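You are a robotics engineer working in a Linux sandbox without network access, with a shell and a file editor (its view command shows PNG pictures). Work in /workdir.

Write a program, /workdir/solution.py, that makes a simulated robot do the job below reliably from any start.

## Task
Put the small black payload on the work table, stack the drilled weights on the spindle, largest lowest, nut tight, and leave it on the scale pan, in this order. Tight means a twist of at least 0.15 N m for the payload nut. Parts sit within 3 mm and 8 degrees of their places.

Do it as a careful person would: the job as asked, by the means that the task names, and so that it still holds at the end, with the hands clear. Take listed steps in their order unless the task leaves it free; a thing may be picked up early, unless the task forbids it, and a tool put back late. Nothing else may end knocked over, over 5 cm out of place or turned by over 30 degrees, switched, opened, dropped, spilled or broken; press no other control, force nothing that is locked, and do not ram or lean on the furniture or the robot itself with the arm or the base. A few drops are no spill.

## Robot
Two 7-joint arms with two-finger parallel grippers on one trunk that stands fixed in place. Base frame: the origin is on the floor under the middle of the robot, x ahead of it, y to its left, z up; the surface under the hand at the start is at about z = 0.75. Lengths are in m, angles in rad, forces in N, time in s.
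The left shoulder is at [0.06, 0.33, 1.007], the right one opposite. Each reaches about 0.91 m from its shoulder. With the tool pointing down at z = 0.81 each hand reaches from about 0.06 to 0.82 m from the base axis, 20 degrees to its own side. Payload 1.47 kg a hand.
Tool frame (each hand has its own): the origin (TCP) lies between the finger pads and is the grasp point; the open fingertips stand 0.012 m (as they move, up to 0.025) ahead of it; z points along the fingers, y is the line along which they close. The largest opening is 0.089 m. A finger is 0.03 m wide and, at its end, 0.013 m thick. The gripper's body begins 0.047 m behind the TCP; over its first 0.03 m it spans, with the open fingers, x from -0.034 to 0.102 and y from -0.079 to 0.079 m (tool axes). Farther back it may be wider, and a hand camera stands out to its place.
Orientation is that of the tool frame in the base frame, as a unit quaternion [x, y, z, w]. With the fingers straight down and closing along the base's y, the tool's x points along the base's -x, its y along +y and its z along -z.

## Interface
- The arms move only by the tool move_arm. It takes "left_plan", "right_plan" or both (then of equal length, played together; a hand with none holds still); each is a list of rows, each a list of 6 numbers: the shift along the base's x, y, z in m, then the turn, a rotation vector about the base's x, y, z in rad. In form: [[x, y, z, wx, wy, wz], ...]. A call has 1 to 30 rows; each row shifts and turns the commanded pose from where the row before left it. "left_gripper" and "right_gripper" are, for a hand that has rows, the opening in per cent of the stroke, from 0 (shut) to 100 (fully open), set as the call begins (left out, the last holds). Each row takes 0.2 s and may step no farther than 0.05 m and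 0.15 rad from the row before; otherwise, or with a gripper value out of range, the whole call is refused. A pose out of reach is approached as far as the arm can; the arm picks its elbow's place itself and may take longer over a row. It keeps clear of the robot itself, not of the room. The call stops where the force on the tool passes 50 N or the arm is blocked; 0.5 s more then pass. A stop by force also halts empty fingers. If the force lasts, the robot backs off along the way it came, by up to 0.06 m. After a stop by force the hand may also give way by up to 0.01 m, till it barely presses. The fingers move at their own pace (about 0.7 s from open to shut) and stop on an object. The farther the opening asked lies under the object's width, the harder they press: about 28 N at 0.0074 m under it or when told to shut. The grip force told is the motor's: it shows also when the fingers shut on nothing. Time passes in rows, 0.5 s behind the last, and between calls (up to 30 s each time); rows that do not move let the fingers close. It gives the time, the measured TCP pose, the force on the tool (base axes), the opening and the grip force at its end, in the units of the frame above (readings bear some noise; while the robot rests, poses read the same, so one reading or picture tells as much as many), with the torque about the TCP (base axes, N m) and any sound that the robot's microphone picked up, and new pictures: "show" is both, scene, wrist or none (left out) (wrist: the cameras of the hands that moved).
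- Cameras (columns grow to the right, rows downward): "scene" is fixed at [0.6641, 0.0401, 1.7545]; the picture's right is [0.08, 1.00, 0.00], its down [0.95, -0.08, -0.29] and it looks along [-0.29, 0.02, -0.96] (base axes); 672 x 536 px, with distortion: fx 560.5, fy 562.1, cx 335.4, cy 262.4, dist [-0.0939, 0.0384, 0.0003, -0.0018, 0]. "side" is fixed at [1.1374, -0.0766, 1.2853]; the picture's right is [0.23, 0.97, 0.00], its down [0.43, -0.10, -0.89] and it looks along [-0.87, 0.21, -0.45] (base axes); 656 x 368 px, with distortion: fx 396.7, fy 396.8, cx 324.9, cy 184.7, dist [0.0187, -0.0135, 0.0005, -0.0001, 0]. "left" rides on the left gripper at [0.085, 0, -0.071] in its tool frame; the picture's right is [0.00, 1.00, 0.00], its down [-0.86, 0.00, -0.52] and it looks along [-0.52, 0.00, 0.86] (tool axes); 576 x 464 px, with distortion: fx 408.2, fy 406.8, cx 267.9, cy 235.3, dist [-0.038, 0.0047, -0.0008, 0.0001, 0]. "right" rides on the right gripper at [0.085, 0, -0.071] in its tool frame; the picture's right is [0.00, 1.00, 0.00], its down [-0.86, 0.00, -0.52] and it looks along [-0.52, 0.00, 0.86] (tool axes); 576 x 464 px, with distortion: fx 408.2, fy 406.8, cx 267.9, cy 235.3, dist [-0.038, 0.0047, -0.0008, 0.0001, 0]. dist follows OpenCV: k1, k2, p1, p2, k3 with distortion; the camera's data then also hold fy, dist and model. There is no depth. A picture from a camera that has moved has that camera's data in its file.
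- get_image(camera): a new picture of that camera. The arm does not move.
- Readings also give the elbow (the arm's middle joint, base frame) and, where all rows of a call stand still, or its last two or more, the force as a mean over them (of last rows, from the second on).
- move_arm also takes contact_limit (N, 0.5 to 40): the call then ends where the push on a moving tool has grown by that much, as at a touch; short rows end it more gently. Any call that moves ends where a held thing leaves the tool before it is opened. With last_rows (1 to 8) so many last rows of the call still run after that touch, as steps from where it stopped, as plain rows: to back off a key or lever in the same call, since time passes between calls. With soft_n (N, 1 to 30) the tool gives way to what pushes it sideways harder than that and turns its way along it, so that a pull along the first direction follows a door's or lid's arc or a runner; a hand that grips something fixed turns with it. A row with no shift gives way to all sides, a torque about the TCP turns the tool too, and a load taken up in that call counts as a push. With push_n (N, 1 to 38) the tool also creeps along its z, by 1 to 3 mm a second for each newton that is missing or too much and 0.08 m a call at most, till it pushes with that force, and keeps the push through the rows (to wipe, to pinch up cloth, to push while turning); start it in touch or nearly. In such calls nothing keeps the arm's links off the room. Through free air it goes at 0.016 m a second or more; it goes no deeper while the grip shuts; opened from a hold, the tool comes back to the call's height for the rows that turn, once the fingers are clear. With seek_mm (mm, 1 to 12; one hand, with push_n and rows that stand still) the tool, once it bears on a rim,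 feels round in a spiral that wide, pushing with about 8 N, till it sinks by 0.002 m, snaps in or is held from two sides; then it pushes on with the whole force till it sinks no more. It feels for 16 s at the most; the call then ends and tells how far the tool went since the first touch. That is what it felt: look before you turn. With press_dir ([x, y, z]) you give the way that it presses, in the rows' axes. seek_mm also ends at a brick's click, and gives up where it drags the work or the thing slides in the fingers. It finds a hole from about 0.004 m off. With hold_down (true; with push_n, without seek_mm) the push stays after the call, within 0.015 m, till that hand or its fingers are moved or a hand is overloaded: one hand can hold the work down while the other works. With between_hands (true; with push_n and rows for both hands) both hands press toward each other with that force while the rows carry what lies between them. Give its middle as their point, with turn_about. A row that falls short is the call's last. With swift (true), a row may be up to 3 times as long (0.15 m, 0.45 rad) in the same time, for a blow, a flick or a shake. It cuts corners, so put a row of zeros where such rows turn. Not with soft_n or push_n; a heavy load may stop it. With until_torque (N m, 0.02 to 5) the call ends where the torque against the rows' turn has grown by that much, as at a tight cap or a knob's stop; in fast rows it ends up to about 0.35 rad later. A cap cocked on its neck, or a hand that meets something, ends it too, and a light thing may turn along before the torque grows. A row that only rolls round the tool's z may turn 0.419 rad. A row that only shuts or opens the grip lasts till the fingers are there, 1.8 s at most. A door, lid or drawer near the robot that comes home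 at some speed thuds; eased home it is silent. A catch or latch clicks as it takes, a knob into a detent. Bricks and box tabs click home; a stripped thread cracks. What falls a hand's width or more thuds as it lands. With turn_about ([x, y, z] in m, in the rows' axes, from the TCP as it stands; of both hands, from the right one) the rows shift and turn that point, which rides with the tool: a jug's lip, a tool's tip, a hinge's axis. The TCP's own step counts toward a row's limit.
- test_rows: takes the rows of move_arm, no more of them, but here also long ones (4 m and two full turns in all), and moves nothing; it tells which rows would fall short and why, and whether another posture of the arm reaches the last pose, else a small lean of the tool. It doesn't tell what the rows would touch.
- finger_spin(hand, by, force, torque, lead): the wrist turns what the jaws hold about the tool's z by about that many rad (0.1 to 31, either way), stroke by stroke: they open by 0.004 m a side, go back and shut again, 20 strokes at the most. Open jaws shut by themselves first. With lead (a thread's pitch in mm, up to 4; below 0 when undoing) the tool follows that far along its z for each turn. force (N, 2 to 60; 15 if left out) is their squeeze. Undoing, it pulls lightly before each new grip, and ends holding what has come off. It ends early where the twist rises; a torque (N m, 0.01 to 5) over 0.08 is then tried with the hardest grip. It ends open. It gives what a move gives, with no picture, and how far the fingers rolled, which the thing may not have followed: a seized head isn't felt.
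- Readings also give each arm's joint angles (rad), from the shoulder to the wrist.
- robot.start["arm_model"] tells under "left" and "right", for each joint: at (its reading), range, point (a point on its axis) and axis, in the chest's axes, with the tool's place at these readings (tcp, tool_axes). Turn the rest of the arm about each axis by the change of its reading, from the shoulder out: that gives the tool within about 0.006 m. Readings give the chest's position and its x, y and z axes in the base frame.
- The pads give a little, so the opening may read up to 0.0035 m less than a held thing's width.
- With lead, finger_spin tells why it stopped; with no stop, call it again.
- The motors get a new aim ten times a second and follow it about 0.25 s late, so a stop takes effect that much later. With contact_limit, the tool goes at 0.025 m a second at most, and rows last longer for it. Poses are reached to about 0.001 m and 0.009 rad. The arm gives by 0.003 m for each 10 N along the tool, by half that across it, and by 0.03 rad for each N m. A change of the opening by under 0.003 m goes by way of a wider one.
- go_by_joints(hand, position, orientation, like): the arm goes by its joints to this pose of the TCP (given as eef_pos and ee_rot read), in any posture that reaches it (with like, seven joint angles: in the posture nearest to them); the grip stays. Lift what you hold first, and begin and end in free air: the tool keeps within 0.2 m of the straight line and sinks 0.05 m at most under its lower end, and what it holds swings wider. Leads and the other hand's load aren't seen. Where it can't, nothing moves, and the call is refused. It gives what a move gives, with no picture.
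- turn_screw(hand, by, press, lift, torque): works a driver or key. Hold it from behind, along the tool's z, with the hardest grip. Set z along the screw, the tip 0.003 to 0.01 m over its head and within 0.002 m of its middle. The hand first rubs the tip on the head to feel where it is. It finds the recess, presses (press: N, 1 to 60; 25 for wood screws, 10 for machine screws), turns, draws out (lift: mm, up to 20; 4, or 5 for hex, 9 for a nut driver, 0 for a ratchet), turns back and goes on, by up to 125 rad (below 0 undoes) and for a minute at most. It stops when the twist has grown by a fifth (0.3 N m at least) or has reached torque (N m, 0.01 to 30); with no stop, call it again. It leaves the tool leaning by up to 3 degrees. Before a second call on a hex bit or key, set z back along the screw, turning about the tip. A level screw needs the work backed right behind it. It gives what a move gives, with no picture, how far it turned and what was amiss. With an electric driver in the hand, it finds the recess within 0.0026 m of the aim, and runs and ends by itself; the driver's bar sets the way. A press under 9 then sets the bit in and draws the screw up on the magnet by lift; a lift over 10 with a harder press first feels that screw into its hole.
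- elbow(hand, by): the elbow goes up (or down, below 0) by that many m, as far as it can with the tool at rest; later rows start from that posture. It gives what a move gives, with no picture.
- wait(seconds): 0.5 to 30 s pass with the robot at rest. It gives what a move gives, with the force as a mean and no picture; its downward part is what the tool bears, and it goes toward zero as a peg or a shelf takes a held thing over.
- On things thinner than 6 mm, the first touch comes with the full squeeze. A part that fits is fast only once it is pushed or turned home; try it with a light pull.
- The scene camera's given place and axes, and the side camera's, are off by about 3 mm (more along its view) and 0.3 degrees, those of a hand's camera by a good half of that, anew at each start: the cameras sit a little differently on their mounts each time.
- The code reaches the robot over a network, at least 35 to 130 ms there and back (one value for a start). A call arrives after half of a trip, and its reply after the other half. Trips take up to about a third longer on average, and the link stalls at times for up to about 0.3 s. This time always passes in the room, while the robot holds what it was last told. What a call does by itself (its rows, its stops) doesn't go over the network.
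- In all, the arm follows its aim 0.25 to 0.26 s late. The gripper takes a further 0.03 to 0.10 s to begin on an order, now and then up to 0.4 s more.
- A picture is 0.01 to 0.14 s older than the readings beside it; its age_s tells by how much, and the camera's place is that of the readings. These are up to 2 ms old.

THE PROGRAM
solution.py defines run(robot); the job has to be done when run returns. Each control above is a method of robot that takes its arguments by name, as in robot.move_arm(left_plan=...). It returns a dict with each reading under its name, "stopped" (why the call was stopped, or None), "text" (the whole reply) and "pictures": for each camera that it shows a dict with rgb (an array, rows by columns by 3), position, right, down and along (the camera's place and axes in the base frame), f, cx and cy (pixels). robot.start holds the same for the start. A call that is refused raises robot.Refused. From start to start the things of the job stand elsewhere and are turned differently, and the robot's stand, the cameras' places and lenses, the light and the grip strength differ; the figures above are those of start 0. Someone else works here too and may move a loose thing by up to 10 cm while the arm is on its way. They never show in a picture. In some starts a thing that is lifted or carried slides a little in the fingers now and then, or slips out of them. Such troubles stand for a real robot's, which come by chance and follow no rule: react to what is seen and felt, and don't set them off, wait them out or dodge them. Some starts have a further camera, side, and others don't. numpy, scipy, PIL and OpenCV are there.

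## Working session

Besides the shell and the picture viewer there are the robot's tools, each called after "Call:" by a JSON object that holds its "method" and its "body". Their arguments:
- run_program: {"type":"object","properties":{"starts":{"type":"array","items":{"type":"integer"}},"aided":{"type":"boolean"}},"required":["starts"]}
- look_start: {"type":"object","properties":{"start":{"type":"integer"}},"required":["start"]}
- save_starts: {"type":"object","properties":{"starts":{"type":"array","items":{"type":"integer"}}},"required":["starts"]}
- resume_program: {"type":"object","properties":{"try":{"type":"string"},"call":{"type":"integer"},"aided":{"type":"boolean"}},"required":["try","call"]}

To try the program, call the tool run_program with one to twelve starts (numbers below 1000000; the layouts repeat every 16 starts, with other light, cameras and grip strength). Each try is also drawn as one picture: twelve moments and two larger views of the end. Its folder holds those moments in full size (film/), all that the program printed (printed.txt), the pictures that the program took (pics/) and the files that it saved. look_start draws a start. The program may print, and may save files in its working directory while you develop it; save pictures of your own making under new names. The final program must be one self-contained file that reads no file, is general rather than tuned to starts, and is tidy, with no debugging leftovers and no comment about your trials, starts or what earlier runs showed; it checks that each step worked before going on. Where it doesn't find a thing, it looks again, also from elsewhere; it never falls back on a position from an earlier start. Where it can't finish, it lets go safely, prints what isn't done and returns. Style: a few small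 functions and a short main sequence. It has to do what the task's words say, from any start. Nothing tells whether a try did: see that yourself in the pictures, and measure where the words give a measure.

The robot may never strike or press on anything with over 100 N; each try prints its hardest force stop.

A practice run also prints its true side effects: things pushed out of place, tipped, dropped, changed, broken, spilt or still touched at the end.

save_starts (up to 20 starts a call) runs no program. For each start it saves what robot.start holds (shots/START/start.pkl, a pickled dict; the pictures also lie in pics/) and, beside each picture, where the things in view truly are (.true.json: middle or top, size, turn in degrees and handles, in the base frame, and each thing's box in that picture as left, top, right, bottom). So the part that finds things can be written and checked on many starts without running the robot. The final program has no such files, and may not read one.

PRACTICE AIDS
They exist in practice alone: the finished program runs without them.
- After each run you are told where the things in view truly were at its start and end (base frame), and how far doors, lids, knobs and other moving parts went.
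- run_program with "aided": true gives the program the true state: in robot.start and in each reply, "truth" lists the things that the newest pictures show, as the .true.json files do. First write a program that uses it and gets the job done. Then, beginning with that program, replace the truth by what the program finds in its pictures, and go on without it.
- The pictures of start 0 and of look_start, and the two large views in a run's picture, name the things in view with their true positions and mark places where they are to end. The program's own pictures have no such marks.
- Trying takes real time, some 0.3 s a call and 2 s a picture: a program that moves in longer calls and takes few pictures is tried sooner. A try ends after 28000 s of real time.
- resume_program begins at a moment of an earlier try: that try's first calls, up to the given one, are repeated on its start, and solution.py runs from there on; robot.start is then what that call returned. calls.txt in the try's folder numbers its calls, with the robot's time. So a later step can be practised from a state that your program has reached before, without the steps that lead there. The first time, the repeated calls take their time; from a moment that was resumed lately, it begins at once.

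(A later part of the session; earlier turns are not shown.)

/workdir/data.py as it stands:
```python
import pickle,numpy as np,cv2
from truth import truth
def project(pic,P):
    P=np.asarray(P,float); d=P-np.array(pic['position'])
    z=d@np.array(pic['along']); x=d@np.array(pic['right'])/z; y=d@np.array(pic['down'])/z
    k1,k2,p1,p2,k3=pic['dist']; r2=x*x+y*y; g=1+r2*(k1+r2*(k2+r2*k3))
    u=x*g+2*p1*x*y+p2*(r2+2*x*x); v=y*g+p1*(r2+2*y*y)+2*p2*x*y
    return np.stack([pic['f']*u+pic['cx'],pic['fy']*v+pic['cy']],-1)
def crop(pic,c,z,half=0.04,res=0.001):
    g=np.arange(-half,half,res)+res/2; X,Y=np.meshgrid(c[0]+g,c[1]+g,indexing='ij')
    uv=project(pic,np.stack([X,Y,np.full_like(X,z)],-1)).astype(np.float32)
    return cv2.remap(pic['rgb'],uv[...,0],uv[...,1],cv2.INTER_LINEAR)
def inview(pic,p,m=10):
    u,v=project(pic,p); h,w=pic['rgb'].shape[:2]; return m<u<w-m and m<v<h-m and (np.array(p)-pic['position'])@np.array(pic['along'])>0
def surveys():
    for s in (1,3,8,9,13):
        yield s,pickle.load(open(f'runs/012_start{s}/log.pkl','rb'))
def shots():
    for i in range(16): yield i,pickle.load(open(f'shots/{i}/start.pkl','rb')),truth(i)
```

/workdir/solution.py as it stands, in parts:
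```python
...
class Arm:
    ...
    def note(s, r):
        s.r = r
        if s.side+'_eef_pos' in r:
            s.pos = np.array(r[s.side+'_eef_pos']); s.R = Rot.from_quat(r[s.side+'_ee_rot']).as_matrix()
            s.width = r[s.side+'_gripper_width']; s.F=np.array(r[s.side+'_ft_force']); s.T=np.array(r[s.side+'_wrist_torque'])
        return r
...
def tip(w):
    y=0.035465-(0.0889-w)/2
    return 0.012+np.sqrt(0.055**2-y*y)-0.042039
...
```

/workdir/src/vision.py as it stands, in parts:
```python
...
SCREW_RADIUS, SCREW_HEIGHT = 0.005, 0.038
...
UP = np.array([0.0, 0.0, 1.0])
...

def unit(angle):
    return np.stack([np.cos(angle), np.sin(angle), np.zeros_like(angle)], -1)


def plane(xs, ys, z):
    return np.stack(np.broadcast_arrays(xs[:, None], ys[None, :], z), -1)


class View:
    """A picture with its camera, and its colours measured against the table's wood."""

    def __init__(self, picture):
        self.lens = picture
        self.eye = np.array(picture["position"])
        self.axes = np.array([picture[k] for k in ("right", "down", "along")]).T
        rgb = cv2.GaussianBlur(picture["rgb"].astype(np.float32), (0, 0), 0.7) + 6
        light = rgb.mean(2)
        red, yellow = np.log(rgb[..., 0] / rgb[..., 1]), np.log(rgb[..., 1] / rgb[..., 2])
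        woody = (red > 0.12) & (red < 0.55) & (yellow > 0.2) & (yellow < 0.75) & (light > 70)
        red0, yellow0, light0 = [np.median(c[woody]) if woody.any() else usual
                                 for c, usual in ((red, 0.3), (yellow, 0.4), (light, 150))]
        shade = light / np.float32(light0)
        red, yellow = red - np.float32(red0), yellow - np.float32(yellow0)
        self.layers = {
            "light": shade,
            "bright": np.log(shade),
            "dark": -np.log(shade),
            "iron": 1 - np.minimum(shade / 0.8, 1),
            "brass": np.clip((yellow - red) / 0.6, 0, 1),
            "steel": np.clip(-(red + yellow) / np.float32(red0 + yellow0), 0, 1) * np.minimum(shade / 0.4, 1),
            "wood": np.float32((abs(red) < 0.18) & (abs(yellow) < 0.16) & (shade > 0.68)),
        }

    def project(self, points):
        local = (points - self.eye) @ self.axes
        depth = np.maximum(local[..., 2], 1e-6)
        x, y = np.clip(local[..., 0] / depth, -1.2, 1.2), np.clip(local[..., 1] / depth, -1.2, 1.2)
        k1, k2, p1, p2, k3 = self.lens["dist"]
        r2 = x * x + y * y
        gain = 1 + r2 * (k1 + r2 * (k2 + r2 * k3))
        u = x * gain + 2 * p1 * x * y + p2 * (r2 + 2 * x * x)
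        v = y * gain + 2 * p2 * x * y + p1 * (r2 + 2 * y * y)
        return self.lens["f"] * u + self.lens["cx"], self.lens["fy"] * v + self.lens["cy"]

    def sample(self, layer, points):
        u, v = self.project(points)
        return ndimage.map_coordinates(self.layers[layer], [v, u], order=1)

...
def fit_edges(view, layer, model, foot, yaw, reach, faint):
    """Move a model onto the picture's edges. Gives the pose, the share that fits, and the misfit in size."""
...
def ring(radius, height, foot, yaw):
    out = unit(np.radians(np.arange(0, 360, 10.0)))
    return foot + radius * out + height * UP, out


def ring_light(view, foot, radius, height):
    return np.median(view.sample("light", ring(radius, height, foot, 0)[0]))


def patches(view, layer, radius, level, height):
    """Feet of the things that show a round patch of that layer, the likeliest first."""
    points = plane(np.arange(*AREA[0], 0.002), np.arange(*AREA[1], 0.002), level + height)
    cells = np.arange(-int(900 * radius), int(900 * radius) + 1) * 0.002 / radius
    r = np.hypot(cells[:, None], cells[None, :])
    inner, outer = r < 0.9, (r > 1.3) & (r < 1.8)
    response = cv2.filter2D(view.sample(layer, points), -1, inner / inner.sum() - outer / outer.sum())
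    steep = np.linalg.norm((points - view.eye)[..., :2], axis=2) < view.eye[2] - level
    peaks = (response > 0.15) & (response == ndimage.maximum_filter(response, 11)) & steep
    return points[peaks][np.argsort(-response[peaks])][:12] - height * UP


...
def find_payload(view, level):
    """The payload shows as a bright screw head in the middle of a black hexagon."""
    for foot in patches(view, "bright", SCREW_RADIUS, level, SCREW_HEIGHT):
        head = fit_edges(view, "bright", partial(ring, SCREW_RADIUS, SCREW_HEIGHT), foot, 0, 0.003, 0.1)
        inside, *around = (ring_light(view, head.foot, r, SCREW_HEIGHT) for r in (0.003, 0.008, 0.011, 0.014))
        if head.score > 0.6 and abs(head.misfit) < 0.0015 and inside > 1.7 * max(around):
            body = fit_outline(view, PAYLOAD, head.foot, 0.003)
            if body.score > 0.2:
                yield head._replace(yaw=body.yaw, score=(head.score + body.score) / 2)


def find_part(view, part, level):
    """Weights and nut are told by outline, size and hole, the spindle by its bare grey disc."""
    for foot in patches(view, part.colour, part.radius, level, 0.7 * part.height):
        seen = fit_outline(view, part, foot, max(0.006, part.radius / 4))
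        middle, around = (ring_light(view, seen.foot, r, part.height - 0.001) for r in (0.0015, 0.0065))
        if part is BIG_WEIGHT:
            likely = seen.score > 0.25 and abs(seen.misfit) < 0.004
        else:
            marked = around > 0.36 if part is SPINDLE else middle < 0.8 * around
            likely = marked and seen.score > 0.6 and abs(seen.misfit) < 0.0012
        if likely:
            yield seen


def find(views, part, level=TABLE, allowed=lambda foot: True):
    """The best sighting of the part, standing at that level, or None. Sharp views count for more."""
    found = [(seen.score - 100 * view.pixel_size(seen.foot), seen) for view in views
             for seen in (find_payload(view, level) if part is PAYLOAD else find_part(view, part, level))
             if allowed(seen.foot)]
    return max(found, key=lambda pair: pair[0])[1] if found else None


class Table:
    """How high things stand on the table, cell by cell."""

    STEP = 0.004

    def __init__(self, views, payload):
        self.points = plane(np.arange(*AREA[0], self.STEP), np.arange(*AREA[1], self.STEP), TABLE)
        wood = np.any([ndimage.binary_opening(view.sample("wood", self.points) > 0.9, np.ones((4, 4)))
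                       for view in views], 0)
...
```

```bash
cd /workdir && python3 - <<'E'
s=open('src/vision.py').read()
s=s.replace('''    def __init__(self, picture):
        self.lens = picture
        self.eye = np.array(picture["position"])
        self.axes = np.array([picture[k] for k in ("right", "down", "along")]).T
''','''    def __init__(self, picture, mount_error=np.zeros(6)):
        self.lens = picture
        self.correct(mount_error)
''')
s=s.replace('''    def project(self''','''    def correct(self, mount_error):
        axes = np.array([self.lens[k] for k in ("right", "down", "along")]).T
        self.eye = self.lens["position"] + axes @ mount_error[:3]
        self.axes = axes @ Rotation.from_rotvec(mount_error[3:]).as_matrix()
        return self

    def project(self''')
s=s.replace('''def ring_light(view, foot, radius, height):
    return np.median(view.sample("light", ring(radius, height, foot, 0)[0]))''','''def ring_light(view, foot, radius, height):
    return view.sample("light", ring(radius, height, foot, 0)[0])''')
s=s.replace('''        inside, *around = (ring_light(view, head.foot, r, SCREW_HEIGHT) for r in (0.003, 0.008, 0.011, 0.014))
        if head.score > 0.6 and abs(head.misfit) < 0.0015 and inside > 1.7 * max(around):''','''        inside, *around = (ring_light(view, head.foot, r, SCREW_HEIGHT) for r in (0.003, 0.009, 0.012, 0.015))
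        if head.score > 0.6 and abs(head.misfit) < 0.001 and np.median(inside) > 1.5 * np.percentile(around, 95):''')
s=s.replace('''        middle, around = (ring_light(view, seen.foot, r, part.height - 0.001) for r in (0.0015, 0.0065))''','''        middle, around = (np.median(ring_light(view, seen.foot, r, part.height - 0.001)) for r in (0.0015, 0.0065))''')
open('src/vision.py','w').write(s)
E
python3 t_find.py | tail -2
```

```text
payload spindle 52 [0.89 0.92 0.94 0.99] miss ['13s0/38', '12shot/9'] FALSE [('11shot', [0.35, 0.01], 0.81)]
small black payload 32 [0.66 0.71 0.78 0.88] miss [] FALSE []
```

```bash
cd /workdir && cat > src/arm.py <<'E'


class Trouble(Exception):
    """A step did not work."""


def orientation(pose):
    """Tool down, turned by yaw, and leaning by tilt about the line along which it closes."""
    return Rotation.from_euler("ZY", [pose.yaw, np.pi + pose.tilt]).as_matrix()


def at_height(pose, z):
    return pose._replace(position=np.r_[pose.position[:2], z])


def fingertip(width):
    """How far ahead of the TCP the fingertips stand at this opening."""
    return np.sqrt(0.055 ** 2 - (width / 2 - 0.009) ** 2) - 0.03


def grip_pose(part, foot, yaw, tilt):
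    tips = foot + (part.grip_height + 0.015 * abs(np.sin(tilt))) * UP
    return Pose(tips - orientation(Pose(tips, yaw, tilt))[:, 2] * fingertip(part.grip_width), yaw, tilt)


def hand_outline(width):
    """Points round the fingers, the body and the camera, in the tool's axes."""
    fingers = [(x, width / 2 + thick, z) for x in (-0.015, 0, 0.015)
               for thick, z in ((0, fingertip(width)), (0.013, fingertip(width)), (0.02, 0), (0.03, -0.025))]
    rim = [(-0.034, 0), (-0.034, 0.055), (-0.02, 0.076), (0.02, 0.076), (0.102, 0.045), (0.102, 0)]
    body = [(x, y, z) for a, b in zip(rim, rim[1:]) for x, y in np.linspace(a, b, 5) for z in (-0.047, -0.09)]
    half = np.array(fingers + body)
    return np.r_[half, half * [1, -1, 1]]


class Arm:
    def __init__(self, robot, side):
        self.robot, self.side, self.sign = robot, side, 1 if side == "left" else -1
        self.model = {key: np.array(value) for key, value in robot.start["arm_model"][side].items()}
        self.chest = np.array(robot.start["chest position"])
        self.shoulder = self.chest + self.model["point"][0]
        self.wall = self.shoulder[1] + ELBOW_BULGE if side == "left" else np.inf
        self.mount_error, self.calibrated, self.parked, self.held = np.zeros(6), False, False, None
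        self.read(robot.start)

    def read(self, reply):
        self.position = np.array(reply[self.side + "_eef_pos"])
        self.rotation = Rotation.from_quat(reply[self.side + "_ee_rot"]).as_matrix()
        self.width = reply[self.side + "_gripper_width"]
        self.yaw = np.arctan2(-self.rotation[0, 1], self.rotation[1, 1])
        return reply

    def call(self, control, **arguments):
        try:
            reply = self.read(getattr(self.robot, control)(**arguments))
        except self.robot.Refused as refusal:
            raise Trouble(f"the {self.side} arm refused to move: {refusal}")
        if self.held and self.width < 0.7 * self.held.part.grip_width:
            name, self.held = self.held.part.name, None
            raise Trouble(f"the {name} slipped out of the fingers")
        return reply

    def held_foot(self):
        return self.position + self.rotation @ self.held.offset

    def radius(self, points):
        return np.linalg.norm((points - self.shoulder)[..., :2], axis=-1)

    def bearing(self, point):
        return np.arctan2(point[1] - self.shoulder[1], point[0] - self.shoulder[0])

    def chain(self, joints):
        """Where the joints' axes and the tool are at these angles."""
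        turn, shift, points, axes = np.eye(3), self.chest, [], []
        for point, axis, angle in zip(self.model["point"], self.model["axis"], joints - self.model["at"]):
            points.append(turn @ point + shift)
            axes.append(turn @ axis)
            turn = turn @ cv2.Rodrigues(axis * angle)[0]
            shift = points[-1] - turn @ point
        return np.array(points), np.array(axes), turn @ self.model["tcp"] + shift, turn @ self.model["tool_axes"].T

    def posture(self, pose):
        """Joint angles for the pose, with the elbow up and clear of the wall, or None."""
        goal, bearing, free = orientation(pose), self.bearing(pose.position), [0, 1, 3, 4, 5, 6]
        roll = (pose.yaw - bearing) % (2 * np.pi) - np.pi
        joints = np.array([-self.sign * bearing, 0.2, 0, 1.6, 0, 1.35, self.sign * roll])
        for _ in range(20):
            points, axes, position, rotation = self.chain(joints)
            error = np.r_[pose.position - position, Rotation.from_matrix(goal @ rotation.T).as_rotvec()]
            if np.linalg.norm(error) < 1e-4:
                low, high = self.model["range"].T
                easy = (joints > low + 0.1).all() and (joints < high - 0.1).all() and joints[3] > 0.62
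                return joints if easy and points[3, 1] + ELBOW_BULGE * abs(axes[3, 1]) < self.wall else None
            jacobian = np.c_[np.cross(axes, position - points), axes][free].T
            change = np.linalg.solve(jacobian.T @ jacobian + 1e-4 * np.eye(6), jacobian.T @ error)
            joints[free] += change / max(1, abs(change).max() / 0.5)
        return None

    def reaches(self, *poses):
        return all(self.posture(pose) is not None for pose in poses)

    def travel(self, pose):
        """Go through free air by the joints, which keeps the elbow in a known place."""
        joints = self.posture(pose)
        if joints is None:
            raise Trouble(f"a place is out of the {self.side} arm's reach")
        self.parked = False
        reply = self.call("go_by_joints", hand=self.side, position=pose.position.tolist(), like=joints.tolist(),
                          orientation=Rotation.from_matrix(orientation(pose)).as_quat().tolist())
        if reply["stopped"] or np.linalg.norm(self.position - pose.position) > 0.01:
            raise Trouble(f"the {self.side} arm did not get there: {reply['stopped']}")

    def rows(self, rows, **options):
        return self.call("move_arm", **{self.side + "_plan": np.array(rows, float).tolist()}, **options)

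    def move(self, position, rotation=None, step=0.03, **options):
        """Go in a straight line. Tells whether something stopped the hand."""
        shift = position - self.position
        turn = np.zeros(3) if rotation is None else Rotation.from_matrix(rotation @ self.rotation.T).as_rotvec()
        count = int(min(30, 1 + max(np.linalg.norm(shift) / step, np.linalg.norm(turn) / 0.14)))
        return bool(self.rows([np.r_[shift, turn] / count] * count, **options)["stopped"])

    def settle(self, position, rotation):
        for _ in range(6):
            self.move(position, rotation)
            if np.linalg.norm((self.position - position)[:2]) < 0.0003:
                break

    def feel_to(self, position, limit=5, step=0.005):
        """Go slowly, up to the first touch. Tells whether there was one."""
        return self.move(position, step=step, contact_limit=limit)

    def rise(self, z):
        if self.position[2] < z - 0.002:
            self.move(np.r_[self.position[:2], z])

    def spin(self, angle, **options):
        count = int(np.ceil(abs(angle) / 0.4))
        return self.rows([[0, 0, 0, 0, 0, angle / count]] * count, **options)

    def fingers(self, width):
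        self.held = None
        self.rows([np.zeros(6)], **{self.side + "_gripper": min(100.0, 100 * width / FULL_OPENING)})

    def grips(self, width):
        """Shut the fingers. Tells whether they stopped on something of that width."""
        self.fingers(0)
        return abs(self.width - width) < 0.0025

    def look(self):
        return View(self.rows([np.zeros(6)], show="wrist")["pictures"][self.side], self.mount_error)

    def park(self):
        if not self.parked:
            self.rise(HOVER)
            self.travel(PARKS[self.side])
            self.parked = True
E
cat > t_arm.py <<'E'
import sys,time,pickle,types
exec(open('src/vision.py').read()+'\nPose=namedtuple("Pose","position yaw tilt");ELBOW_BULGE=.11\n'+open('src/arm.py').read())
np.set_printoptions(precision=3,suppress=True,linewidth=200)
rb=types.SimpleNamespace(start=pickle.load(open('shots/1/start.pkl','rb')))
L,R=Arm(rb,'left'),Arm(rb,'right')
P=lambda x,y,z,yaw,t:Pose(np.array([x,y,z]),yaw,t)
def show(A,p):
    w=A.wall; A.wall=9; q=A.posture(p); A.wall=w
    if q is None: print(A.side,p,None); return
    pts,ax,_,_=A.chain(q); print(A.side,p.position,round(p.yaw,2),p.tilt,q,'bulge',round(pts[3,1]+.11*abs(ax[3,1]),3),'wrist',pts[4],'d',round(np.linalg.norm(pts[4]-A.shoulder),3))
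for A,p in [(L,P(.64,.12,1.25,2.8,.8)),(R,P(.35,-.45,1.2,2.75,.3)),(R,P(.3,.02,1.04,-np.pi/2,.7)),(R,P(.5,-.06,1.04,np.pi,.54)),(L,P(.68,.05,1.04,np.pi,.54)),(L,P(.6,.2,1.08,np.pi,.25)),(R,P(.45,-.008,.9,-np.pi/2,np.pi/2)),(R,P(.45,-.1,.9,-np.pi/2,np.pi/2)),(R,P(.45,-.1,1.,-np.pi/2,np.pi/2)),(L,P(.45,0,1.,5,0)),(L,P(.42,.18,.94,np.pi,0)),(L,P(.495,.317,1.02,np.pi,0)),(L,P(.477,.238,1.02,np.pi,0)),(L,P(.54,.173,1.02,np.pi,0)),(L,P(.49,.223,1.02,np.pi,0)),(R,P(.726,-.041,.94,np.pi,.17)),(R,P(.726,-.041,.94,np.pi,0)),(R,P(.70,-.041,.94,np.pi,0)),(R,P(.69,-.041,.94,np.pi,0)),(R,P(.70,-.041,.78,np.pi,0))]: show(A,p)
rng=np.random.default_rng(0); worst=[]; t0=time.time(); n=0
for k in range(300):
    a,b=[P(rng.uniform(.25,.72),rng.uniform(-.12,.25),.94,rng.uniform(0,6.28),0) for _ in 'ab']
    qa,qb=R.posture(a),R.posture(b); n+=2
    if qa is None or qb is None: continue
    z=[R.chain(qa+(qb-qa)*t)[2][2] for t in np.linspace(0,1,11)]; worst.append((min(z)-.94,max(z)-.94))
print(np.min(worst,0),np.max(worst,0),(time.time()-t0)/n)
qa=R.posture(P(.35,-.45,1.2,2.75,.3)); w=[]
for k in range(100):
    qb=R.posture(P(rng.uniform(.25,.72),rng.uniform(-.12,.25),.94,rng.uniform(0,6.28),0))
    if qb is not None: w.append(min(R.chain(qa+(qb-qa)*t)[2][2] for t in np.linspace(0,1,21)))
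print(min(w))
E
python3 t_arm.py
```

```text
left [0.64 0.12 1.25] 2.8 0.8 [ 0.348 -0.036  0.     1.641 -0.007  0.736  0.01 ] bulge 0.419 wrist [0.423 0.198 1.367] d 0.529
right [ 0.35 -0.45  1.2 ] 2.75 0.3 [-0.392 -0.704  0.     2.059 -0.     1.486 -0.   ] bulge -0.171 wrist [ 0.215 -0.395  1.413] d 0.44
right [0.3  0.02 1.04] -1.57 0.7 [ 0.795 -0.529  0.     2.535  0.734  0.739 -1.232] bulge -0.326 wrist [ 0.228 -0.158  1.212] d 0.316
right [ 0.5  -0.06  1.04] 3.14 0.54 [ 0.649 -0.17   0.     2.181 -0.477  0.743  0.941] bulge -0.241 wrist [ 0.335 -0.121  1.229] d 0.41
left [0.68 0.05 1.04] 3.14 0.54 [ 0.483  0.355  0.     1.558 -0.35   0.771  0.679] bulge 0.357 wrist [0.502 0.098 1.221] d 0.544
left [0.6  0.2  1.08] 3.14 0.25 [ 0.26   0.065  0.     1.713 -0.071  1.122  0.283] bulge 0.418 wrist [0.468 0.221 1.301] d 0.515
right [ 0.45  -0.008  0.9  ] -1.57 1.5707963267948966 [ 0.206  0.406  0.     2.335  1.761  1.491 -2.749] bulge -0.189 wrist [ 0.421 -0.255  0.97 ] d 0.371
right [ 0.45 -0.1   0.9 ] -1.57 1.5707963267948966 [-0.046  0.391  0.     2.362  1.528  1.588 -2.753] bulge -0.228 wrist [ 0.421 -0.347  0.97 ] d 0.364
right [ 0.45 -0.1   1.  ] -1.57 1.5707963267948966 [-0.048  0.102  0.     2.412  1.532  1.599 -2.514] bulge -0.224 wrist [ 0.405 -0.347  1.061] d 0.35
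left [0.45 0.   1.  ] 5 0 [0.702 0.118 0.    1.803 0.    1.22  2.56 ] bulge 0.358 wrist [0.392 0.049 1.247] d 0.497
left [0.42 0.18 0.94] 3.14 0 [ 0.394 -0.234  0.     2.368  0.     1.007  0.394] bulge 0.438 wrist [0.35  0.209 1.187] d 0.362
left [0.495 0.317 1.02 ] 3.14 0 [ 0.03  -0.143  0.     2.044  0.     1.241  0.029] bulge 0.44 wrist [0.419 0.319 1.267] d 0.443
left [0.477 0.238 1.02 ] 3.14 0 [ 0.217 -0.17   0.     2.072  0.     1.24   0.217] bulge 0.437 wrist [0.403 0.254 1.267] d 0.437
left [0.54  0.173 1.02 ] 3.14 0 [0.316 0.092 0.    1.779 0.    1.271 0.316] bulge 0.41 wrist [0.468 0.197 1.267] d 0.502
left [0.49  0.223 1.02 ] 3.14 0 [ 0.244 -0.116  0.     2.016  0.     1.242  0.243] bulge 0.432 wrist [0.416 0.241 1.267] d 0.45
right [ 0.726 -0.041  0.94 ] 3.14 0.17 [ 0.431  0.904  0.     0.819 -0.074  1.265  0.448] bulge -0.12 wrist [ 0.617 -0.074  1.172] d 0.635
right Pose(position=array([ 0.726, -0.041,  0.94 ]), yaw=3.141592653589793, tilt=0) None
right Pose(position=array([ 0.7  , -0.041,  0.94 ]), yaw=3.141592653589793, tilt=0) None
right [ 0.69  -0.041  0.94 ] 3.14 0 [0.43  0.965 0.    0.669 0.    1.508 0.43 ] bulge -0.117 wrist [ 0.621 -0.073  1.187] d 0.643
right [ 0.7   -0.041  0.78 ] 3.14 0 [0.424 1.077 0.    0.925 0.    1.139 0.424] bulge -0.113 wrist [ 0.631 -0.072  1.027] d 0.627
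[-0. -0.] [0.    0.062] 0.009716857671737671
0.9399717459940696
```

```bash
cd /workdir && python3 - <<'E'
s=open('src/vision.py').read()
s='\n\n'+s[s.index('def unit'):]
s=s.replace('''            marked = around > 0.36 if part is SPINDLE else middle < 0.8 * around
            likely = marked and seen.score > 0.6 and abs(seen.misfit) < 0.0012''','''            marked = around > 0.36 if part is SPINDLE else part is STACK or middle < 0.8 * around
            likely = marked and seen.score > (0.45 if part is STACK else 0.6) and abs(seen.misfit) < 0.0012''')
a=s.index('class Table')
s=s[:a]+'''def fit_hole(view, part, foot, reach):
    hole = partial(ring, HOLE_RADIUS, part.height - part.recess)
    seen = fit_edges(view, "dark", hole, foot, 0, reach, 0.04)
    return seen.foot if seen.score > 0.5 and abs(seen.misfit) < 0.0007 else None


def rod_outline(view, lowest, foot, yaw):
    """The sides and the far end of the rod, where it stands out of the stack."""
    away = np.arctan2(*(foot - view.eye)[1::-1])
    out = unit(away + np.radians(np.r_[[-90.0] * 10, np.linspace(-60, 60, 12), [90] * 10]))
    sides = np.linspace(lowest + 0.005, ROD_TIP - 0.002, 10)
    heights = np.r_[sides, [ROD_TIP - 0.0007] * 12, sides] - foot[2]
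    return foot + ROD_RADIUS * out + heights[:, None] * UP, out


def find_rod(view, seat, near):
    """Where the rod stands, with the stack as high as `seat`, or None."""
    def close(foot):
        return np.linalg.norm((foot - near)[:2]) < 0.12

    if seat == SEATS[LARGE]:
        seen = find([view], SPINDLE, TABLE, close)
        return seen and seen.foot
    stack = find([view], STACK, SEATS[LARGE], close)
    rod = stack and fit_edges(view, "light", partial(rod_outline, view, seat), stack.foot, 0, 0.0025, 0.05)
    return np.r_[rod.foot[:2], TABLE] if rod and rod.score > 0.5 and abs(rod.misfit) < 0.0008 else None


class Table:
    """The table from above: where it ends, and how high the scale and the clutter stand on it."""

    STEP = 0.004

    def __init__(self, views, payload, parts):
        self.points = plane(np.arange(*AREA[0], self.STEP), np.arange(*AREA[1], self.STEP), TABLE)
        wood = np.any([ndimage.binary_opening(view.sample("wood", self.points) > 0.9, np.ones((4, 4)))
                       for view in views], 0)
        rim = cv2.convexHull(cv2.findNonZero(np.uint8(wood)))
        top = cv2.fillConvexPoly(np.zeros(wood.shape, np.uint8), rim, 1) > 0
        self.inside = -self.distance(np.pad(top[1:-1, 1:-1], 1))
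        self.left_edge = self.points[top][:, 1].max()
        self.scale = self.scale_outline(wood, payload)
        clutter = top & ~wood & (self.distance(self.scale) > 0.05)
        for part, seen in parts.items():
            clutter &= ~self.near(seen.foot, part.radius + 0.015)
        big = find(views, BIG_WEIGHT, PAN, self.on_scale)
        self.levels = [(CLUTTER_TOP, self.distance(ndimage.binary_opening(clutter, np.ones((4, 4))))),
                       (PAN, self.distance(self.scale)),
                       (PAN + BIG_WEIGHT.height, self.distance(self.near(big.foot, 0.065) if big else self.scale))]

    def scale_outline(self, wood, payload):
        """The rectangle of the scale's size, under the payload, that hides the table best."""
        def within(points, yaw, margin):
            sides = unit(yaw + np.array([0, np.pi / 2]))
            return (abs(points @ sides.T) < SCALE_SIZE / 2 + margin).all(-1)

        cells = np.arange(-55, 56) * self.STEP
        fits = []
        for yaw in np.radians(np.arange(-90, 90, 2.0)):
            inner, outer = (within(plane(cells, cells, 0), yaw, margin) for margin in (0, 0.015))
            match = cv2.filter2D(np.float32(wood), -1, np.float32(outer) - 3 * inner, borderType=0)
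            match[~within(self.points - payload, yaw, -0.02)] = -np.inf
            fits.append((match.max(), yaw, match.argmax()))
        _, yaw, middle = max(fits)
        return within(self.points - self.points.reshape(-1, 3)[middle], yaw, 0.002)

    def distance(self, mask):
        return (ndimage.distance_transform_edt(~mask) - ndimage.distance_transform_edt(mask)) * self.STEP

    def cell(self, points):
        index = np.round((points - self.points[0, 0])[..., :2] / self.STEP).astype(int)
        return tuple(np.clip(index[..., k], 0, self.points.shape[k] - 1) for k in (0, 1))

    def near(self, point, radius):
        return apart(self.points, point) < radius

    def on_scale(self, point):
        return self.scale[self.cell(point)]
'''
s=s.replace('def plane(','''def apart(a, b):
    return np.linalg.norm((a - b)[..., :2], axis=-1)


def plane(''')
s=s.replace('np.linalg.norm((foot - near)[:2]) < 0.12','apart(foot, near) < 0.12').replace('np.linalg.norm((points - view.eye)[..., :2], axis=2)','apart(points, view.eye)')
open('src/vision.py','w').write(s)
s=open('src/arm.py').read()
s=s.replace('''    def radius(self, points):
        return np.linalg.norm((points - self.shoulder)[..., :2], axis=-1)

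''','').replace('np.linalg.norm((self.position - position)[:2])','apart(self.position, position)')
open('src/arm.py','w').write(s)
E
cat > src/head.py <<'E'
"""Takes the payload off the scale, stacks the drilled weights on the spindle, tightens the nut
and leaves the stack on the scale pan."""
from collections import namedtuple
from functools import partial

import cv2
import numpy as np
from scipy import ndimage
from scipy.optimize import least_squares
from scipy.spatial.transform import Rotation

Pose = namedtuple("Pose", "position yaw tilt")
Sighting = namedtuple("Sighting", "foot yaw score misfit")
Hold = namedtuple("Hold", "part offset tilt")
# The outline has `radius` (half the width across flats) `height` up and `low_radius` `low` up.
# The hole's mouth lies `recess` under the top. The fingertips grip `grip_height` over the foot.
Part = namedtuple("Part", "name colour hexagon radius height low_radius low recess grip_width grip_height")

LARGE = Part("large weight", "iron", True, 0.023, 0.021, 0.0202, 0.001, 0.0015, 0.046, 0.003)
MEDIUM = Part("medium weight", "iron", True, 0.017, 0.017, 0.015, 0.001, 0.0012, 0.034, 0.003)
SMALL = Part("small weight", "iron", True, 0.0136, 0.013, 0.012, 0.001, 0.001, 0.0272, 0.003)
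NUT = Part("nut", "brass", False, 0.0127, 0.014, 0.0127, 0.0045, 0.0003, 0.0258, 0.003)
SPINDLE = Part("spindle", "steel", False, 0.022, 0.009, 0.022, 0.009, 0, 0.006, 0.045)
PAYLOAD = LARGE._replace(name="payload")
STACK = LARGE._replace(name="stack")
BIG_WEIGHT = LARGE._replace(name="weight on the pan", radius=0.056, height=0.044, low_radius=0.05)

TABLE, PAN, CLUTTER_TOP, HOVER = 0.75, 0.857, 0.795, 0.94
ROD_RADIUS, ROD_TIP, HOLE_RADIUS = 0.003, 0.82, 0.0036
SCREW_RADIUS, SCREW_HEIGHT = 0.005, 0.038
SEATS = {LARGE: 0.759, MEDIUM: 0.780, SMALL: 0.797, NUT: 0.810}
SCALE_SIZE = np.array([0.233, 0.289])
AREA = (0.16, 0.92), (-0.3, 0.62)
FULL_OPENING, ELBOW_BULGE = 0.0889, 0.11
UP = np.array([0.0, 0.0, 1.0])

PARKS = {"left": Pose(np.array([0.64, 0.12, 1.25]), 2.8, 0.8),
         "right": Pose(np.array([0.35, -0.45, 1.2]), 2.75, 0.3)}
LOOKOUTS = {"right": [Pose(np.array([0.30, 0.02, 1.04]), -np.pi / 2, 0.7),
                      Pose(np.array([0.50, -0.06, 1.04]), np.pi, 0.54)],
            "left": [Pose(np.array([0.68, 0.05, 1.04]), np.pi, 0.54),
                     Pose(np.array([0.60, 0.20, 1.08]), np.pi, 0.25)]}
MEETING = np.array([0.45, 0.0, 0.915])
E
cat > src/job.py <<'E'


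class Bench:
    """The two arms, and what is known of the things on the table."""

    def __init__(self, robot):
        self.robot = robot
        self.right, self.left = self.arms = Arm(robot, "right"), Arm(robot, "left")
        self.table, self.pan_spot, self.places = None, None, {}

    def use(self, arm):
        for other in self.arms:
            if other is not arm:
                other.park()
        arm.rise(HOVER)
        return arm

    def survey(self, shift):
        views = []
        for arm in self.arms:
            for pose in LOOKOUTS[arm.side]:
                pose = pose._replace(position=pose.position + shift)
                if arm.reaches(pose):
                    self.use(arm).travel(pose)
                    views.append(arm.look())
        return views + [View(self.robot.get_image(camera="scene")["pictures"]["scene"])]

    def surveys(self):
        """More and more pictures, from new places each time."""
        views = []
        for shift in ([0, 0, 0], [0.05, 0.04, -0.04], [0.02, -0.06, -0.05]):
            views += self.survey(shift)
            yield views

    def spot(self, views, part):
        """Find the part on the table or on the pan, and note its place."""
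        seen = (find(views, part, TABLE, lambda foot: not self.table.on_scale(foot))
                or find(views, part, PAN, self.table.on_scale))
        if seen:
            self.places[part] = seen
        return seen

    def locate(self, part):
        if part in self.places or any(self.spot(views, part) for views in self.surveys()):
            return self.places[part]
        raise Trouble(f"the {part.name} is nowhere to be seen")

    def room(self, points, but=None):
        """How far, sideways, each point is from anything that stands as high as it."""
        things = [(top, distance[self.table.cell(points)]) for top, distance in self.table.levels]
        for part, seen in self.places.items():
            if part is not but:
                height = {SPINDLE: ROD_TIP - TABLE, PAYLOAD: SCREW_HEIGHT}.get(part, part.height)
                things.append((seen.foot[2] + height, apart(points, seen.foot) - 1.15 * part.radius))
        return np.min([np.where(points[..., 2] < top + 0.005, gap, 1) for top, gap in things], 0)

    def grips(self, part, foot, arms, yaws, tilts, but):
        """Arms and poses that hold the part at that place, the roomiest and most upright first."""
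        hand, options = hand_outline(part.grip_width + 0.014), []
        for arm in arms:
            for pose in (grip_pose(part, foot, yaw, tilt) for yaw in yaws for tilt in tilts):
                room = self.room(pose.position + hand @ orientation(pose).T, but).min()
                effort = 0.03 * abs(pose.tilt) + 0.002 * arm.parked - 0.0005 * np.cos(pose.yaw - arm.yaw)
                options.append((min(room, 0.02) - effort, arm, pose))
        options.sort(key=lambda option: -option[0])
        return ((arm, pose) for _, arm, pose in options if arm.reaches(pose, hover_over(pose)))

    def drop_poses(self, arm, foot, but=None):
        yaws = arm.yaw + np.radians(np.arange(0, 360, 20))
        return (pose for _, pose in self.grips(arm.held.part, foot, [arm], yaws, [arm.held.tilt], but))

    def carry(self, arm, goal, level):
        """Take the held part, its foot at that level, round the taller things to a place over the goal."""
        start = Pose(arm.position, arm.yaw, goal.tilt)
        z = level + arm.position[2] - arm.held_foot()[2]
        arm.rise(z)
        if apart(start.position, goal.position) > 0.08:
            vias = self.table.points[::4, ::4].reshape(-1, 3)
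            share = np.linspace(0.2, 1, 12)[:, None, None]
            ways = np.concatenate([end + share * (vias - end) for end in (start.position, goal.position)])
            ways[..., 2] = level - 0.005
            room = np.minimum(self.room(ways, arm.held.part), self.table.inside[self.table.cell(ways)] + 0.02)
            detour = np.hypot(apart(vias, start.position), apart(vias, goal.position))
            best = vias[np.argsort(0.1 * detour - np.minimum(room.min(0), 0.06))[:40]]
            poses = (Pose(np.r_[via[:2], z], yaw, goal.tilt) for via in best for yaw in (start.yaw, goal.yaw))
            arm.travel(first((pose for pose in poses if arm.reaches(pose)), "no way to carry it"))
        arm.travel(at_height(goal, z))


def first(options, complaint):
    for option in options:
        return option
    raise Trouble(complaint)


def hover_over(pose):
    return at_height(pose, max(HOVER, pose.position[2] + 0.09))


def approach(bench, part):
    """Bring an open hand over the part, looking again until the part stays where it was expected."""
    for _ in range(5):
        seen = bench.locate(part)
        yaws = seen.yaw + np.radians(np.arange(0, 360, 60 if part.hexagon else 20))
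        arm, pose = first(bench.grips(part, seen.foot, bench.arms, yaws, TILTS, part), f"no way to grip the {part.name}")
        bench.use(arm).travel(hover_over(pose))
        arm.fingers(part.grip_width + 0.014)
        del bench.places[part]
        again = bench.spot([arm.look()], part)
        if again:
            turned = (again.yaw - seen.yaw + np.pi / 6) % (np.pi / 3) - np.pi / 6 if part.hexagon else 0
            if np.linalg.norm(again.foot - seen.foot) < 0.008 and abs(turned) < 0.15:
                return arm, grip_pose(part, again.foot, pose.yaw + turned, pose.tilt)
    raise Trouble(f"the {part.name} is not where it was seen")


def pick(bench, part):
    """Grip the part, and note how it sits in the fingers."""
    arm, pose = approach(bench, part)
    foot = bench.places[part].foot
    arm.move(np.r_[pose.position[:2], arm.position[2]], orientation(pose))
    if arm.feel_to(pose.position):
        raise Trouble(f"the hand touched something on its way to the {part.name}")
    arm.move(pose.position, orientation(pose))
    if not arm.grips(part.grip_width):
        raise Trouble(f"the fingers missed the {part.name}")
    if part in SEATS:
        foot = fit_hole(arm.look(), part, foot, 0.005)
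        if foot is None:
            raise Trouble(f"the {part.name} sits badly in the fingers")
    arm.held = Hold(part, arm.rotation.T @ (foot - arm.position), pose.tilt)
    del bench.places[part]
    return arm


def set_down(arm, level):
    """Lower the held part until it stands, and let go of it."""
    part = arm.held.part
    if not arm.feel_to(arm.position + (level - 0.006 - arm.held_foot()[2]) * UP, limit=6):
        raise Trouble(f"the {part.name} found nothing to stand on")
    foot = np.r_[arm.held_foot()[:2], level]
    arm.fingers(part.grip_width + 0.014)
    arm.rise(max(HOVER, arm.position[2] + 0.09))
    return foot


def put_on_table(bench, arm, merit):
    """Put the held part on the place of the highest merit that the hand can get to."""
    part = arm.held.part
    feet = bench.table.points[::2, ::2].reshape(-1, 3)
    feet = feet[(abs(apart(feet, arm.shoulder) - 0.5) < 0.18 + 0.2 * abs(arm.held.tilt))]
    feet = feet[np.argsort(0.03 * apart(feet, arm.position) - merit(feet))][:150]
    pose = first((pose for foot in feet for pose in bench.drop_poses(arm, foot)), f"no place for the {part.name}")
    bench.carry(arm, pose, max(arm.held_foot()[2] + 0.03, CLUTTER_TOP + 0.01))
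    foot = set_down(arm, TABLE)
    if not find([arm.look()], part, TABLE, lambda seen: apart(seen, foot) < 0.02):
        raise Trouble(f"the {part.name} does not stand where it was put")
    bench.places[part] = Sighting(foot, arm.yaw, 1, 0)


def free_room(bench, feet, but=None):
    return np.minimum(bench.room(feet, but), bench.table.inside[bench.table.cell(feet)])


def working_room(bench, feet):
    """The least margin that the spindle would have there, for both arms and a hand that turns over it."""
    margins = [free_room(bench, feet, SPINDLE) - 0.045,
               bench.room(feet + (PAN - 0.01 - TABLE) * UP, PAYLOAD) - 0.06,
               bench.room(feet + (PAN + 0.03 - TABLE) * UP, PAYLOAD) - 0.105]
    return np.min(margins + [0.155 - abs(apart(feet, arm.shoulder) - 0.505) for arm in bench.arms], 0)


def calibrate(bench, arm, yaw):
    """Find how the hand's camera sits on its mount, from five views of the spindle's disc."""
    views, pixels, foot = [], [], bench.locate(SPINDLE).foot
    for turn, ahead, z in ((0, -0.03, 0.95), (0, -0.04, 0.875), (0, 0.06, 0.875), (2, 0.06, 0.875), (2, -0.04, 0.875)):
        pose = Pose(np.r_[(foot - ahead * unit(yaw + turn))[:2], z], yaw + turn, 0)
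        arm.travel(pose)
        views.append(arm.look())
        seen = find(views[-1:], SPINDLE)
        if seen is None or apart(seen.foot, foot) > 0.012:
            bench.places.pop(SPINDLE)
            raise Trouble("the spindle is not where it was seen")
        pixels.append(views[-1].project(seen.foot + SPINDLE.height * UP))

    def misfit(unknowns):
        middle = np.r_[unknowns[6:], TABLE + SPINDLE.height]
        shown = [view.correct(unknowns[:6]).project(middle) for view in views]
        return np.r_[np.ravel(np.subtract(shown, pixels)) / 0.25, unknowns[:3] / 0.002, unknowns[3:6] / 0.003]

    best = least_squares(misfit, np.r_[np.zeros(6), foot[:2]], x_scale=0.002)
    if abs(best.fun).max() > 5:
        raise Trouble("the views of the spindle do not agree")
    arm.mount_error, arm.calibrated = best.x[:6], True
    bench.places[SPINDLE] = seen._replace(foot=np.r_[best.x[6:], TABLE])


def sight_rod(bench, arm, pose):
    """Look at the rod and the held part's hole in one picture. Gives the rod's place."""
    part, rod = arm.held.part, bench.places[SPINDLE]
    height = ROD_TIP + 0.05 + arm.position[2] - arm.held_foot()[2]
    for back in (0.03, 0.045, 0.015):
        arm.move(np.r_[(rod.foot + back * unit(pose.yaw))[:2], height], orientation(pose))
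        view = arm.look()
        foot, hole = find_rod(view, SEATS[part], rod.foot), fit_hole(view, part, arm.held_foot(), 0.004)
        if foot is not None:
            bench.places[SPINDLE] = rod = rod._replace(foot=foot)
            if hole is not None and apart(foot, arm.position) < 0.06:
                arm.held = arm.held._replace(offset=arm.rotation.T @ (hole - arm.position))
                return foot
    raise Trouble(f"the rod and the {part.name}'s hole could not be made out")


def enters(arm, pose, rod):
    """Lower the held part over the rod's tip. Tells whether the rod went into the hole."""
    rotation = orientation(pose)
    over = np.r_[rod[:2], ROD_TIP + 0.004] - rotation @ arm.held.offset
    arm.move(over + 0.015 * UP, rotation)
    arm.feel_to(over)
    arm.settle(over, rotation)
    arm.feel_to(arm.position - 0.012 * UP, limit=3, step=0.002)
    return arm.held_foot()[2] < ROD_TIP - 0.0018


def slip_on(bench, part):
    """Pick the part up and let it down the rod."""
    arm = pick(bench, part)
    seat = np.r_[bench.places[SPINDLE].foot[:2], SEATS[part]]
    pose = first(bench.drop_poses(arm, seat, SPINDLE), "no way to reach the spindle")
    bench.carry(arm, pose, ROD_TIP + 0.03)
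    for nudge in [np.zeros(3)] * 2 + list(0.0013 * unit(pose.yaw + np.pi * np.array([0, 1, 0.5, 1.5]))):
        if enters(arm, pose, sight_rod(bench, arm, pose) + nudge):
            break
        arm.rise(arm.position[2] + 0.02)
    else:
        raise Trouble(f"the {part.name} would not go on the rod")
    if part is not NUT:
        arm.feel_to(arm.position + (SEATS[part] - 0.003 - arm.held_foot()[2]) * UP)
    bench.places[SPINDLE] = bench.places[SPINDLE]._replace(foot=np.r_[arm.held_foot()[:2], TABLE])
    arm.fingers(part.grip_width + 0.014)
    arm.rise(HOVER)


def grip_nut(arm, foot):
    """Grip the nut of the stack that stands at foot, with the wrist wound back as far as it goes."""
    pose = grip_pose(NUT, foot + (SEATS[NUT] - TABLE) * UP, arm.bearing(foot) + WOUND, 0)
    arm.settle(pose.position, orientation(pose))
    if not arm.grips(NUT.grip_width):
        raise Trouble("the fingers missed the nut")


def wind_back(arm):
    arm.fingers(NUT.grip_width + 0.016)
    arm.spin(WOUND - (arm.yaw - arm.bearing(arm.position)) % (2 * np.pi))


def lower_to_nut(bench, arm):
    foot = bench.places[SPINDLE].foot
    pose = grip_pose(NUT, foot + (SEATS[NUT] - TABLE) * UP, arm.bearing(foot) + WOUND, 0)
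    bench.use(arm).travel(hover_over(pose))
    arm.fingers(NUT.grip_width + 0.016)
    if arm.feel_to(pose.position):
        raise Trouble("the hand touched something on its way to the nut")
    return foot


def look_around(bench):
    bench.right.park()
    start = View(bench.robot.start["pictures"]["scene"])
    for views in bench.surveys():
        payload = find(views, PAYLOAD, PAN)
        found = {part: find(views, part) for part in (SPINDLE, *SEATS)}
        if payload and all(found.values()):
            break
    if not payload:
        raise Trouble("the payload is nowhere to be seen")
    bench.places = {part: seen for part, seen in found.items() if seen}
    bench.table = Table(views + [start], payload.foot, bench.places)
    bench.places[PAYLOAD], bench.pan_spot = payload, payload.foot
    bench.left.wall = max(bench.left.wall, bench.table.left_edge) + 0.005


def work_spot(bench):
    """The spindle's own place if there is room enough round it, else a better one."""
    foot = bench.locate(SPINDLE).foot
    feet = np.r_[[foot], bench.table.points.reshape(-1, 3)]
    merit = np.minimum(working_room(bench, feet), 0.02) - 0.03 * apart(feet, foot)
    return foot if merit[0] > min(-0.005, merit.max() - 0.008) else feet[merit.argmax()]


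def clear_pan(bench):
    if bench.table.on_scale(bench.locate(PAYLOAD).foot):
        spot = work_spot(bench)
        arm = pick(bench, PAYLOAD)
        put_on_table(bench, arm, lambda feet: np.minimum(np.minimum(free_room(bench, feet), apart(feet, spot) - 0.04), 0.08))


def ready_spindle(bench):
    spot = work_spot(bench)
    if apart(spot, bench.places[SPINDLE].foot) > 0:
        put_on_table(bench, pick(bench, SPINDLE), lambda feet: -apart(feet, spot))
    for arm in sorted(bench.arms, key=lambda arm: arm.parked):
        if not arm.calibrated:
            bench.use(arm).fingers(FULL_OPENING)
            calibrate(bench, arm, arm.bearing(bench.locate(SPINDLE).foot) + np.pi - 1)


def run_nut_down(bench):
    """Turn the nut stroke by stroke, pressing the spindle to the table so that it stays behind."""
    arm = bench.left
    foot = lower_to_nut(bench, arm)
    for _ in range(9):
        grip_nut(arm, foot)
        tight = arm.spin(-STROKE, push_n=10, until_torque=0.12)["stopped"]
        foot = np.r_[arm.position[:2], TABLE]
        wind_back(arm)
        if tight:
            break
    grip_nut(arm, foot)
    arm.held = Hold(NUT, arm.rotation.T @ (foot - arm.position), 0)


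def twist(arm):
    return np.mean([arm.call("wait", seconds=0.5)[arm.side + "_wrist_torque"][2] for _ in range(3)])


def tighten(bench):
    """Lift the stack by the nut, hold the disc with the other hand, and turn the nut against it."""
    left, right = bench.left, bench.right
    bench.carry(left, Pose(MEETING, left.bearing(MEETING) + WOUND, 0), MEETING[2])
    rest, foot = twist(left), left.held_foot()
    grip = Pose(foot + [0, -0.008, SPINDLE.height - 0.017], -np.pi / 2, np.pi / 2)
    ready = grip._replace(position=grip.position + [0, -0.07, 0])
    right.travel(ready._replace(position=ready.position + [0, -0.03, 0.08]))
    right.fingers(0.066)
    right.move(ready.position, orientation(grip))
    right.feel_to(grip.position)
    right.settle(grip.position, orientation(grip))
    if not right.grips(2 * SPINDLE.radius):
        raise Trouble("the other hand missed the disc")
    torques = [0]
    while len(torques) < 25 and torques[-1] < 0.25 and not (len(torques) > 2 and 0.18 < torques[-1] < torques[-3] + 0.02):
        left.spin(-0.06 if torques[-1] > 0.05 else -0.2)
        torques.append(twist(left) - rest)
    print("twist", np.round(torques, 2))
    right.fingers(0.066)
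    right.move(ready.position)
    right.move(ready.position + [0, -0.03, 0.08])
    right.park()


def leave_on_pan(bench):
    arm = bench.left
    goal = Pose(bench.pan_spot, arm.bearing(bench.pan_spot) + (arm.yaw - arm.bearing(arm.position)), 0)
    bench.carry(arm, goal, MEETING[2])
    set_down(arm, PAN)
    arm.look()


TILTS = np.radians([0, 8, 16, 24, 32, -8, -16])
WOUND, STROKE = np.radians(330), np.radians(275)


def recover(bench):
    for arm in bench.arms:
        if arm.held:
            put_on_table(bench, arm, lambda feet: np.minimum(free_room(bench, feet), 0.06))
        elif not arm.parked:
            arm.fingers(min(FULL_OPENING, arm.width + 0.014))
            arm.rise(HOVER)


def run(robot):
    bench = Bench(robot)
    steps = [("look over the table", look_around), ("put the payload on the table", clear_pan),
             ("make room round the spindle", ready_spindle)]
    steps += [(f"put the {part.name} on the spindle", partial(slip_on, part=part)) for part in SEATS]
    steps += [("run the nut down", run_nut_down), ("tighten the nut", tighten), ("leave the stack on the pan", leave_on_pan)]
    for name, step in steps:
        for attempt in range(4):
            try:
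                step(bench)
                break
            except Trouble as trouble:
                print(f"Could not {name}: {trouble}.")
                recover(bench)
        else:
            print("Not done:", name)
            return
    bench.use(None) if False else [arm.park() for arm in bench.arms]
E
cat > src/dev.py <<'E'


# ---------------- dev harness ----------------
import pickle, time, traceback
_LOG = []; _TRUTH = {}; _TXT = []
_NAMES = {'large weight': 'large drilled weight', 'medium weight': 'medium drilled weight', 'small weight': 'small drilled weight', 'nut': 'payload nut', 'spindle': 'payload spindle', 'payload': 'small black payload'}
def _say(*a):
    _TXT.append(' '.join(str(x) for x in a))
class _Spy:
    def __init__(s, robot): s._r = robot; s.start = robot.start; s.Refused = robot.Refused; s.n = 0; s.t = 0
    def __getattr__(s, name):
        def f(**kw):
            s.n += 1
            try: r = getattr(s._r, name)(**kw)
            except s._r.Refused as e:
                _say('REFUSED', name, e); raise
            s.t = r.get('time', s.t)
            t = r.get('truth'); t = t.get('things', t) if isinstance(t, dict) else t
            if t and r.get('pictures'): _TRUTH.update({x['name']: x for x in t})
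            keep = {k: v for k, v in r.items() if k not in ('pictures', 'truth')}
            _LOG.append(dict(n=s.n, name=name, kw=kw, r=keep, pics=r.get('pictures'), truth={x['name']: x for x in t or []} if r.get('pictures') else None))
            odd = [k for k in r if 'leant' in k or 'reach' in k or 'sound' in k or 'heard' in k]
            if odd or (r.get('stopped') and 'contact_limit' not in kw): _say('  !', s.n, name, r.get('stopped'), [(k, r[k]) for k in odd])
            return r
        return f
def _wrap(name, show):
    g = globals(); f = g[name]
    def w(*a, **k):
        try: out = f(*a, **k)
        except Trouble as e:
            _say(f'{_SPY.n} t{_SPY.t:.0f} {name} TROUBLE {e}'); raise
        try: _say(f'{_SPY.n} t{_SPY.t:.0f} {name}', show(out, *a, **k))
        except Exception as e: _say(name, 'showfail', repr(e))
        return out
    g[name] = w
def _mm(v): return np.round(np.array(v) * 1000, 1).tolist()
def _err(part, foot):
    t = _TRUTH.get(_NAMES.get(part.name))
    return (_mm(foot[:2] - t['centre'][:2]), 'dz', _mm(foot[2] - t['foot_top_z'][0]), 'tilt', t['tilt']) if t else ''
def _note(kind, **k): _LOG.append(dict(name='note', kind=kind, n=_SPY.n, **k))
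def _s_look(o, b):
    _note('table', table=dict(vars(b.table)), places={p.name: tuple(s) for p, s in b.places.items()})
    return {p.name[:3]: (s.foot[:2].round(3).tolist(), round(float(s.score), 2)) for p, s in b.places.items()}, 'edge', round(b.table.left_edge, 3)
def _s_approach(o, b, part):
    arm, p = o
    room = b.room(p.position + hand_outline(part.grip_width + .014) @ orientation(p).T, part).min()
    return part.name, arm.side, p.position.round(3), 'yaw', round(np.degrees(p.yaw) % 360), 'tilt', round(np.degrees(p.tilt)), 'room', _mm(room), _err(part, b.places[part].foot)
def _s_pick(arm, b, part):
    _note('pick', part=part.name, side=arm.side, mount=arm.mount_error, foot=arm.held_foot())
    return part.name, 'w', arm.width, 'off', _mm(arm.held.offset), _err(part, arm.held_foot())
def _s_rod(foot, b, arm, pose):
    _note('rod', part=arm.held.part.name, side=arm.side, mount=arm.mount_error, foot=arm.held_foot(), rod=foot)
    return 'rod', foot[:2].round(4), _err(SPINDLE, foot), 'off', _mm(arm.held.offset), _err(arm.held.part, arm.held_foot())
_wrap('look_around', _s_look); _wrap('approach', _s_approach); _wrap('pick', _s_pick); _wrap('sight_rod', _s_rod)
_wrap('work_spot', lambda o, b: (o.round(3), 'from', b.places[SPINDLE].foot.round(3), _mm(working_room(b, np.array([o, b.places[SPINDLE].foot])))))
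_wrap('set_down', lambda o, arm, level: o.round(3))
_wrap('calibrate', lambda o, b, arm, yaw: (arm.side, _mm(arm.mount_error), _err(SPINDLE, b.places[SPINDLE].foot)))
_wrap('enters', lambda o, arm, pose, rod: (o, 'z', arm.held_foot()[2].round(4), 'miss', _mm((arm.held_foot() - rod)[:2])))
_wrap('slip_on', lambda o, b, part: part.name)
_wrap('grip_nut', lambda o, arm, foot: (arm.position.round(4), arm.width))
_wrap('wind_back', lambda o, arm: arm.position.round(4))
for _n in ('run_nut_down', 'tighten', 'leave_on_pan', 'recover'): _wrap(_n, lambda o, *a: '')
_run = run
def run(robot):
    global _SPY
    _SPY = _Spy(robot); t0 = time.process_time()
    try: _run(_SPY)
    except Exception: print(traceback.format_exc()[-900:])
    _say('cpu', round(time.process_time() - t0))
    open('trace.txt', 'w').write('\n'.join(_TXT).replace('np.float64', '').replace('array', '') + '\n')
    for e in _LOG:
        for p in (e.get('pics') or {}).values(): p['rgb'] = cv2.imencode('.png', p['rgb'])[1]
    pickle.dump(_LOG, open('log.pkl', 'wb'))
E
cat > build.sh <<'E'
#!/bin/sh
# ./build.sh [dev]
cd /workdir; cat src/head.py src/vision.py src/arm.py src/job.py > clean.py
if [ "$1" = dev ]; then cat clean.py src/dev.py > solution.py; else cp clean.py solution.py; fi
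python3 -c "import ast;ast.parse(open('solution.py').read())" && wc -l clean.py
E
chmod +x build.sh; ./build.sh dev; python3 -m pyflakes clean.py 2>&1 | head
```

```text
830 clean.py
python3.13: No module named pyflakes
```

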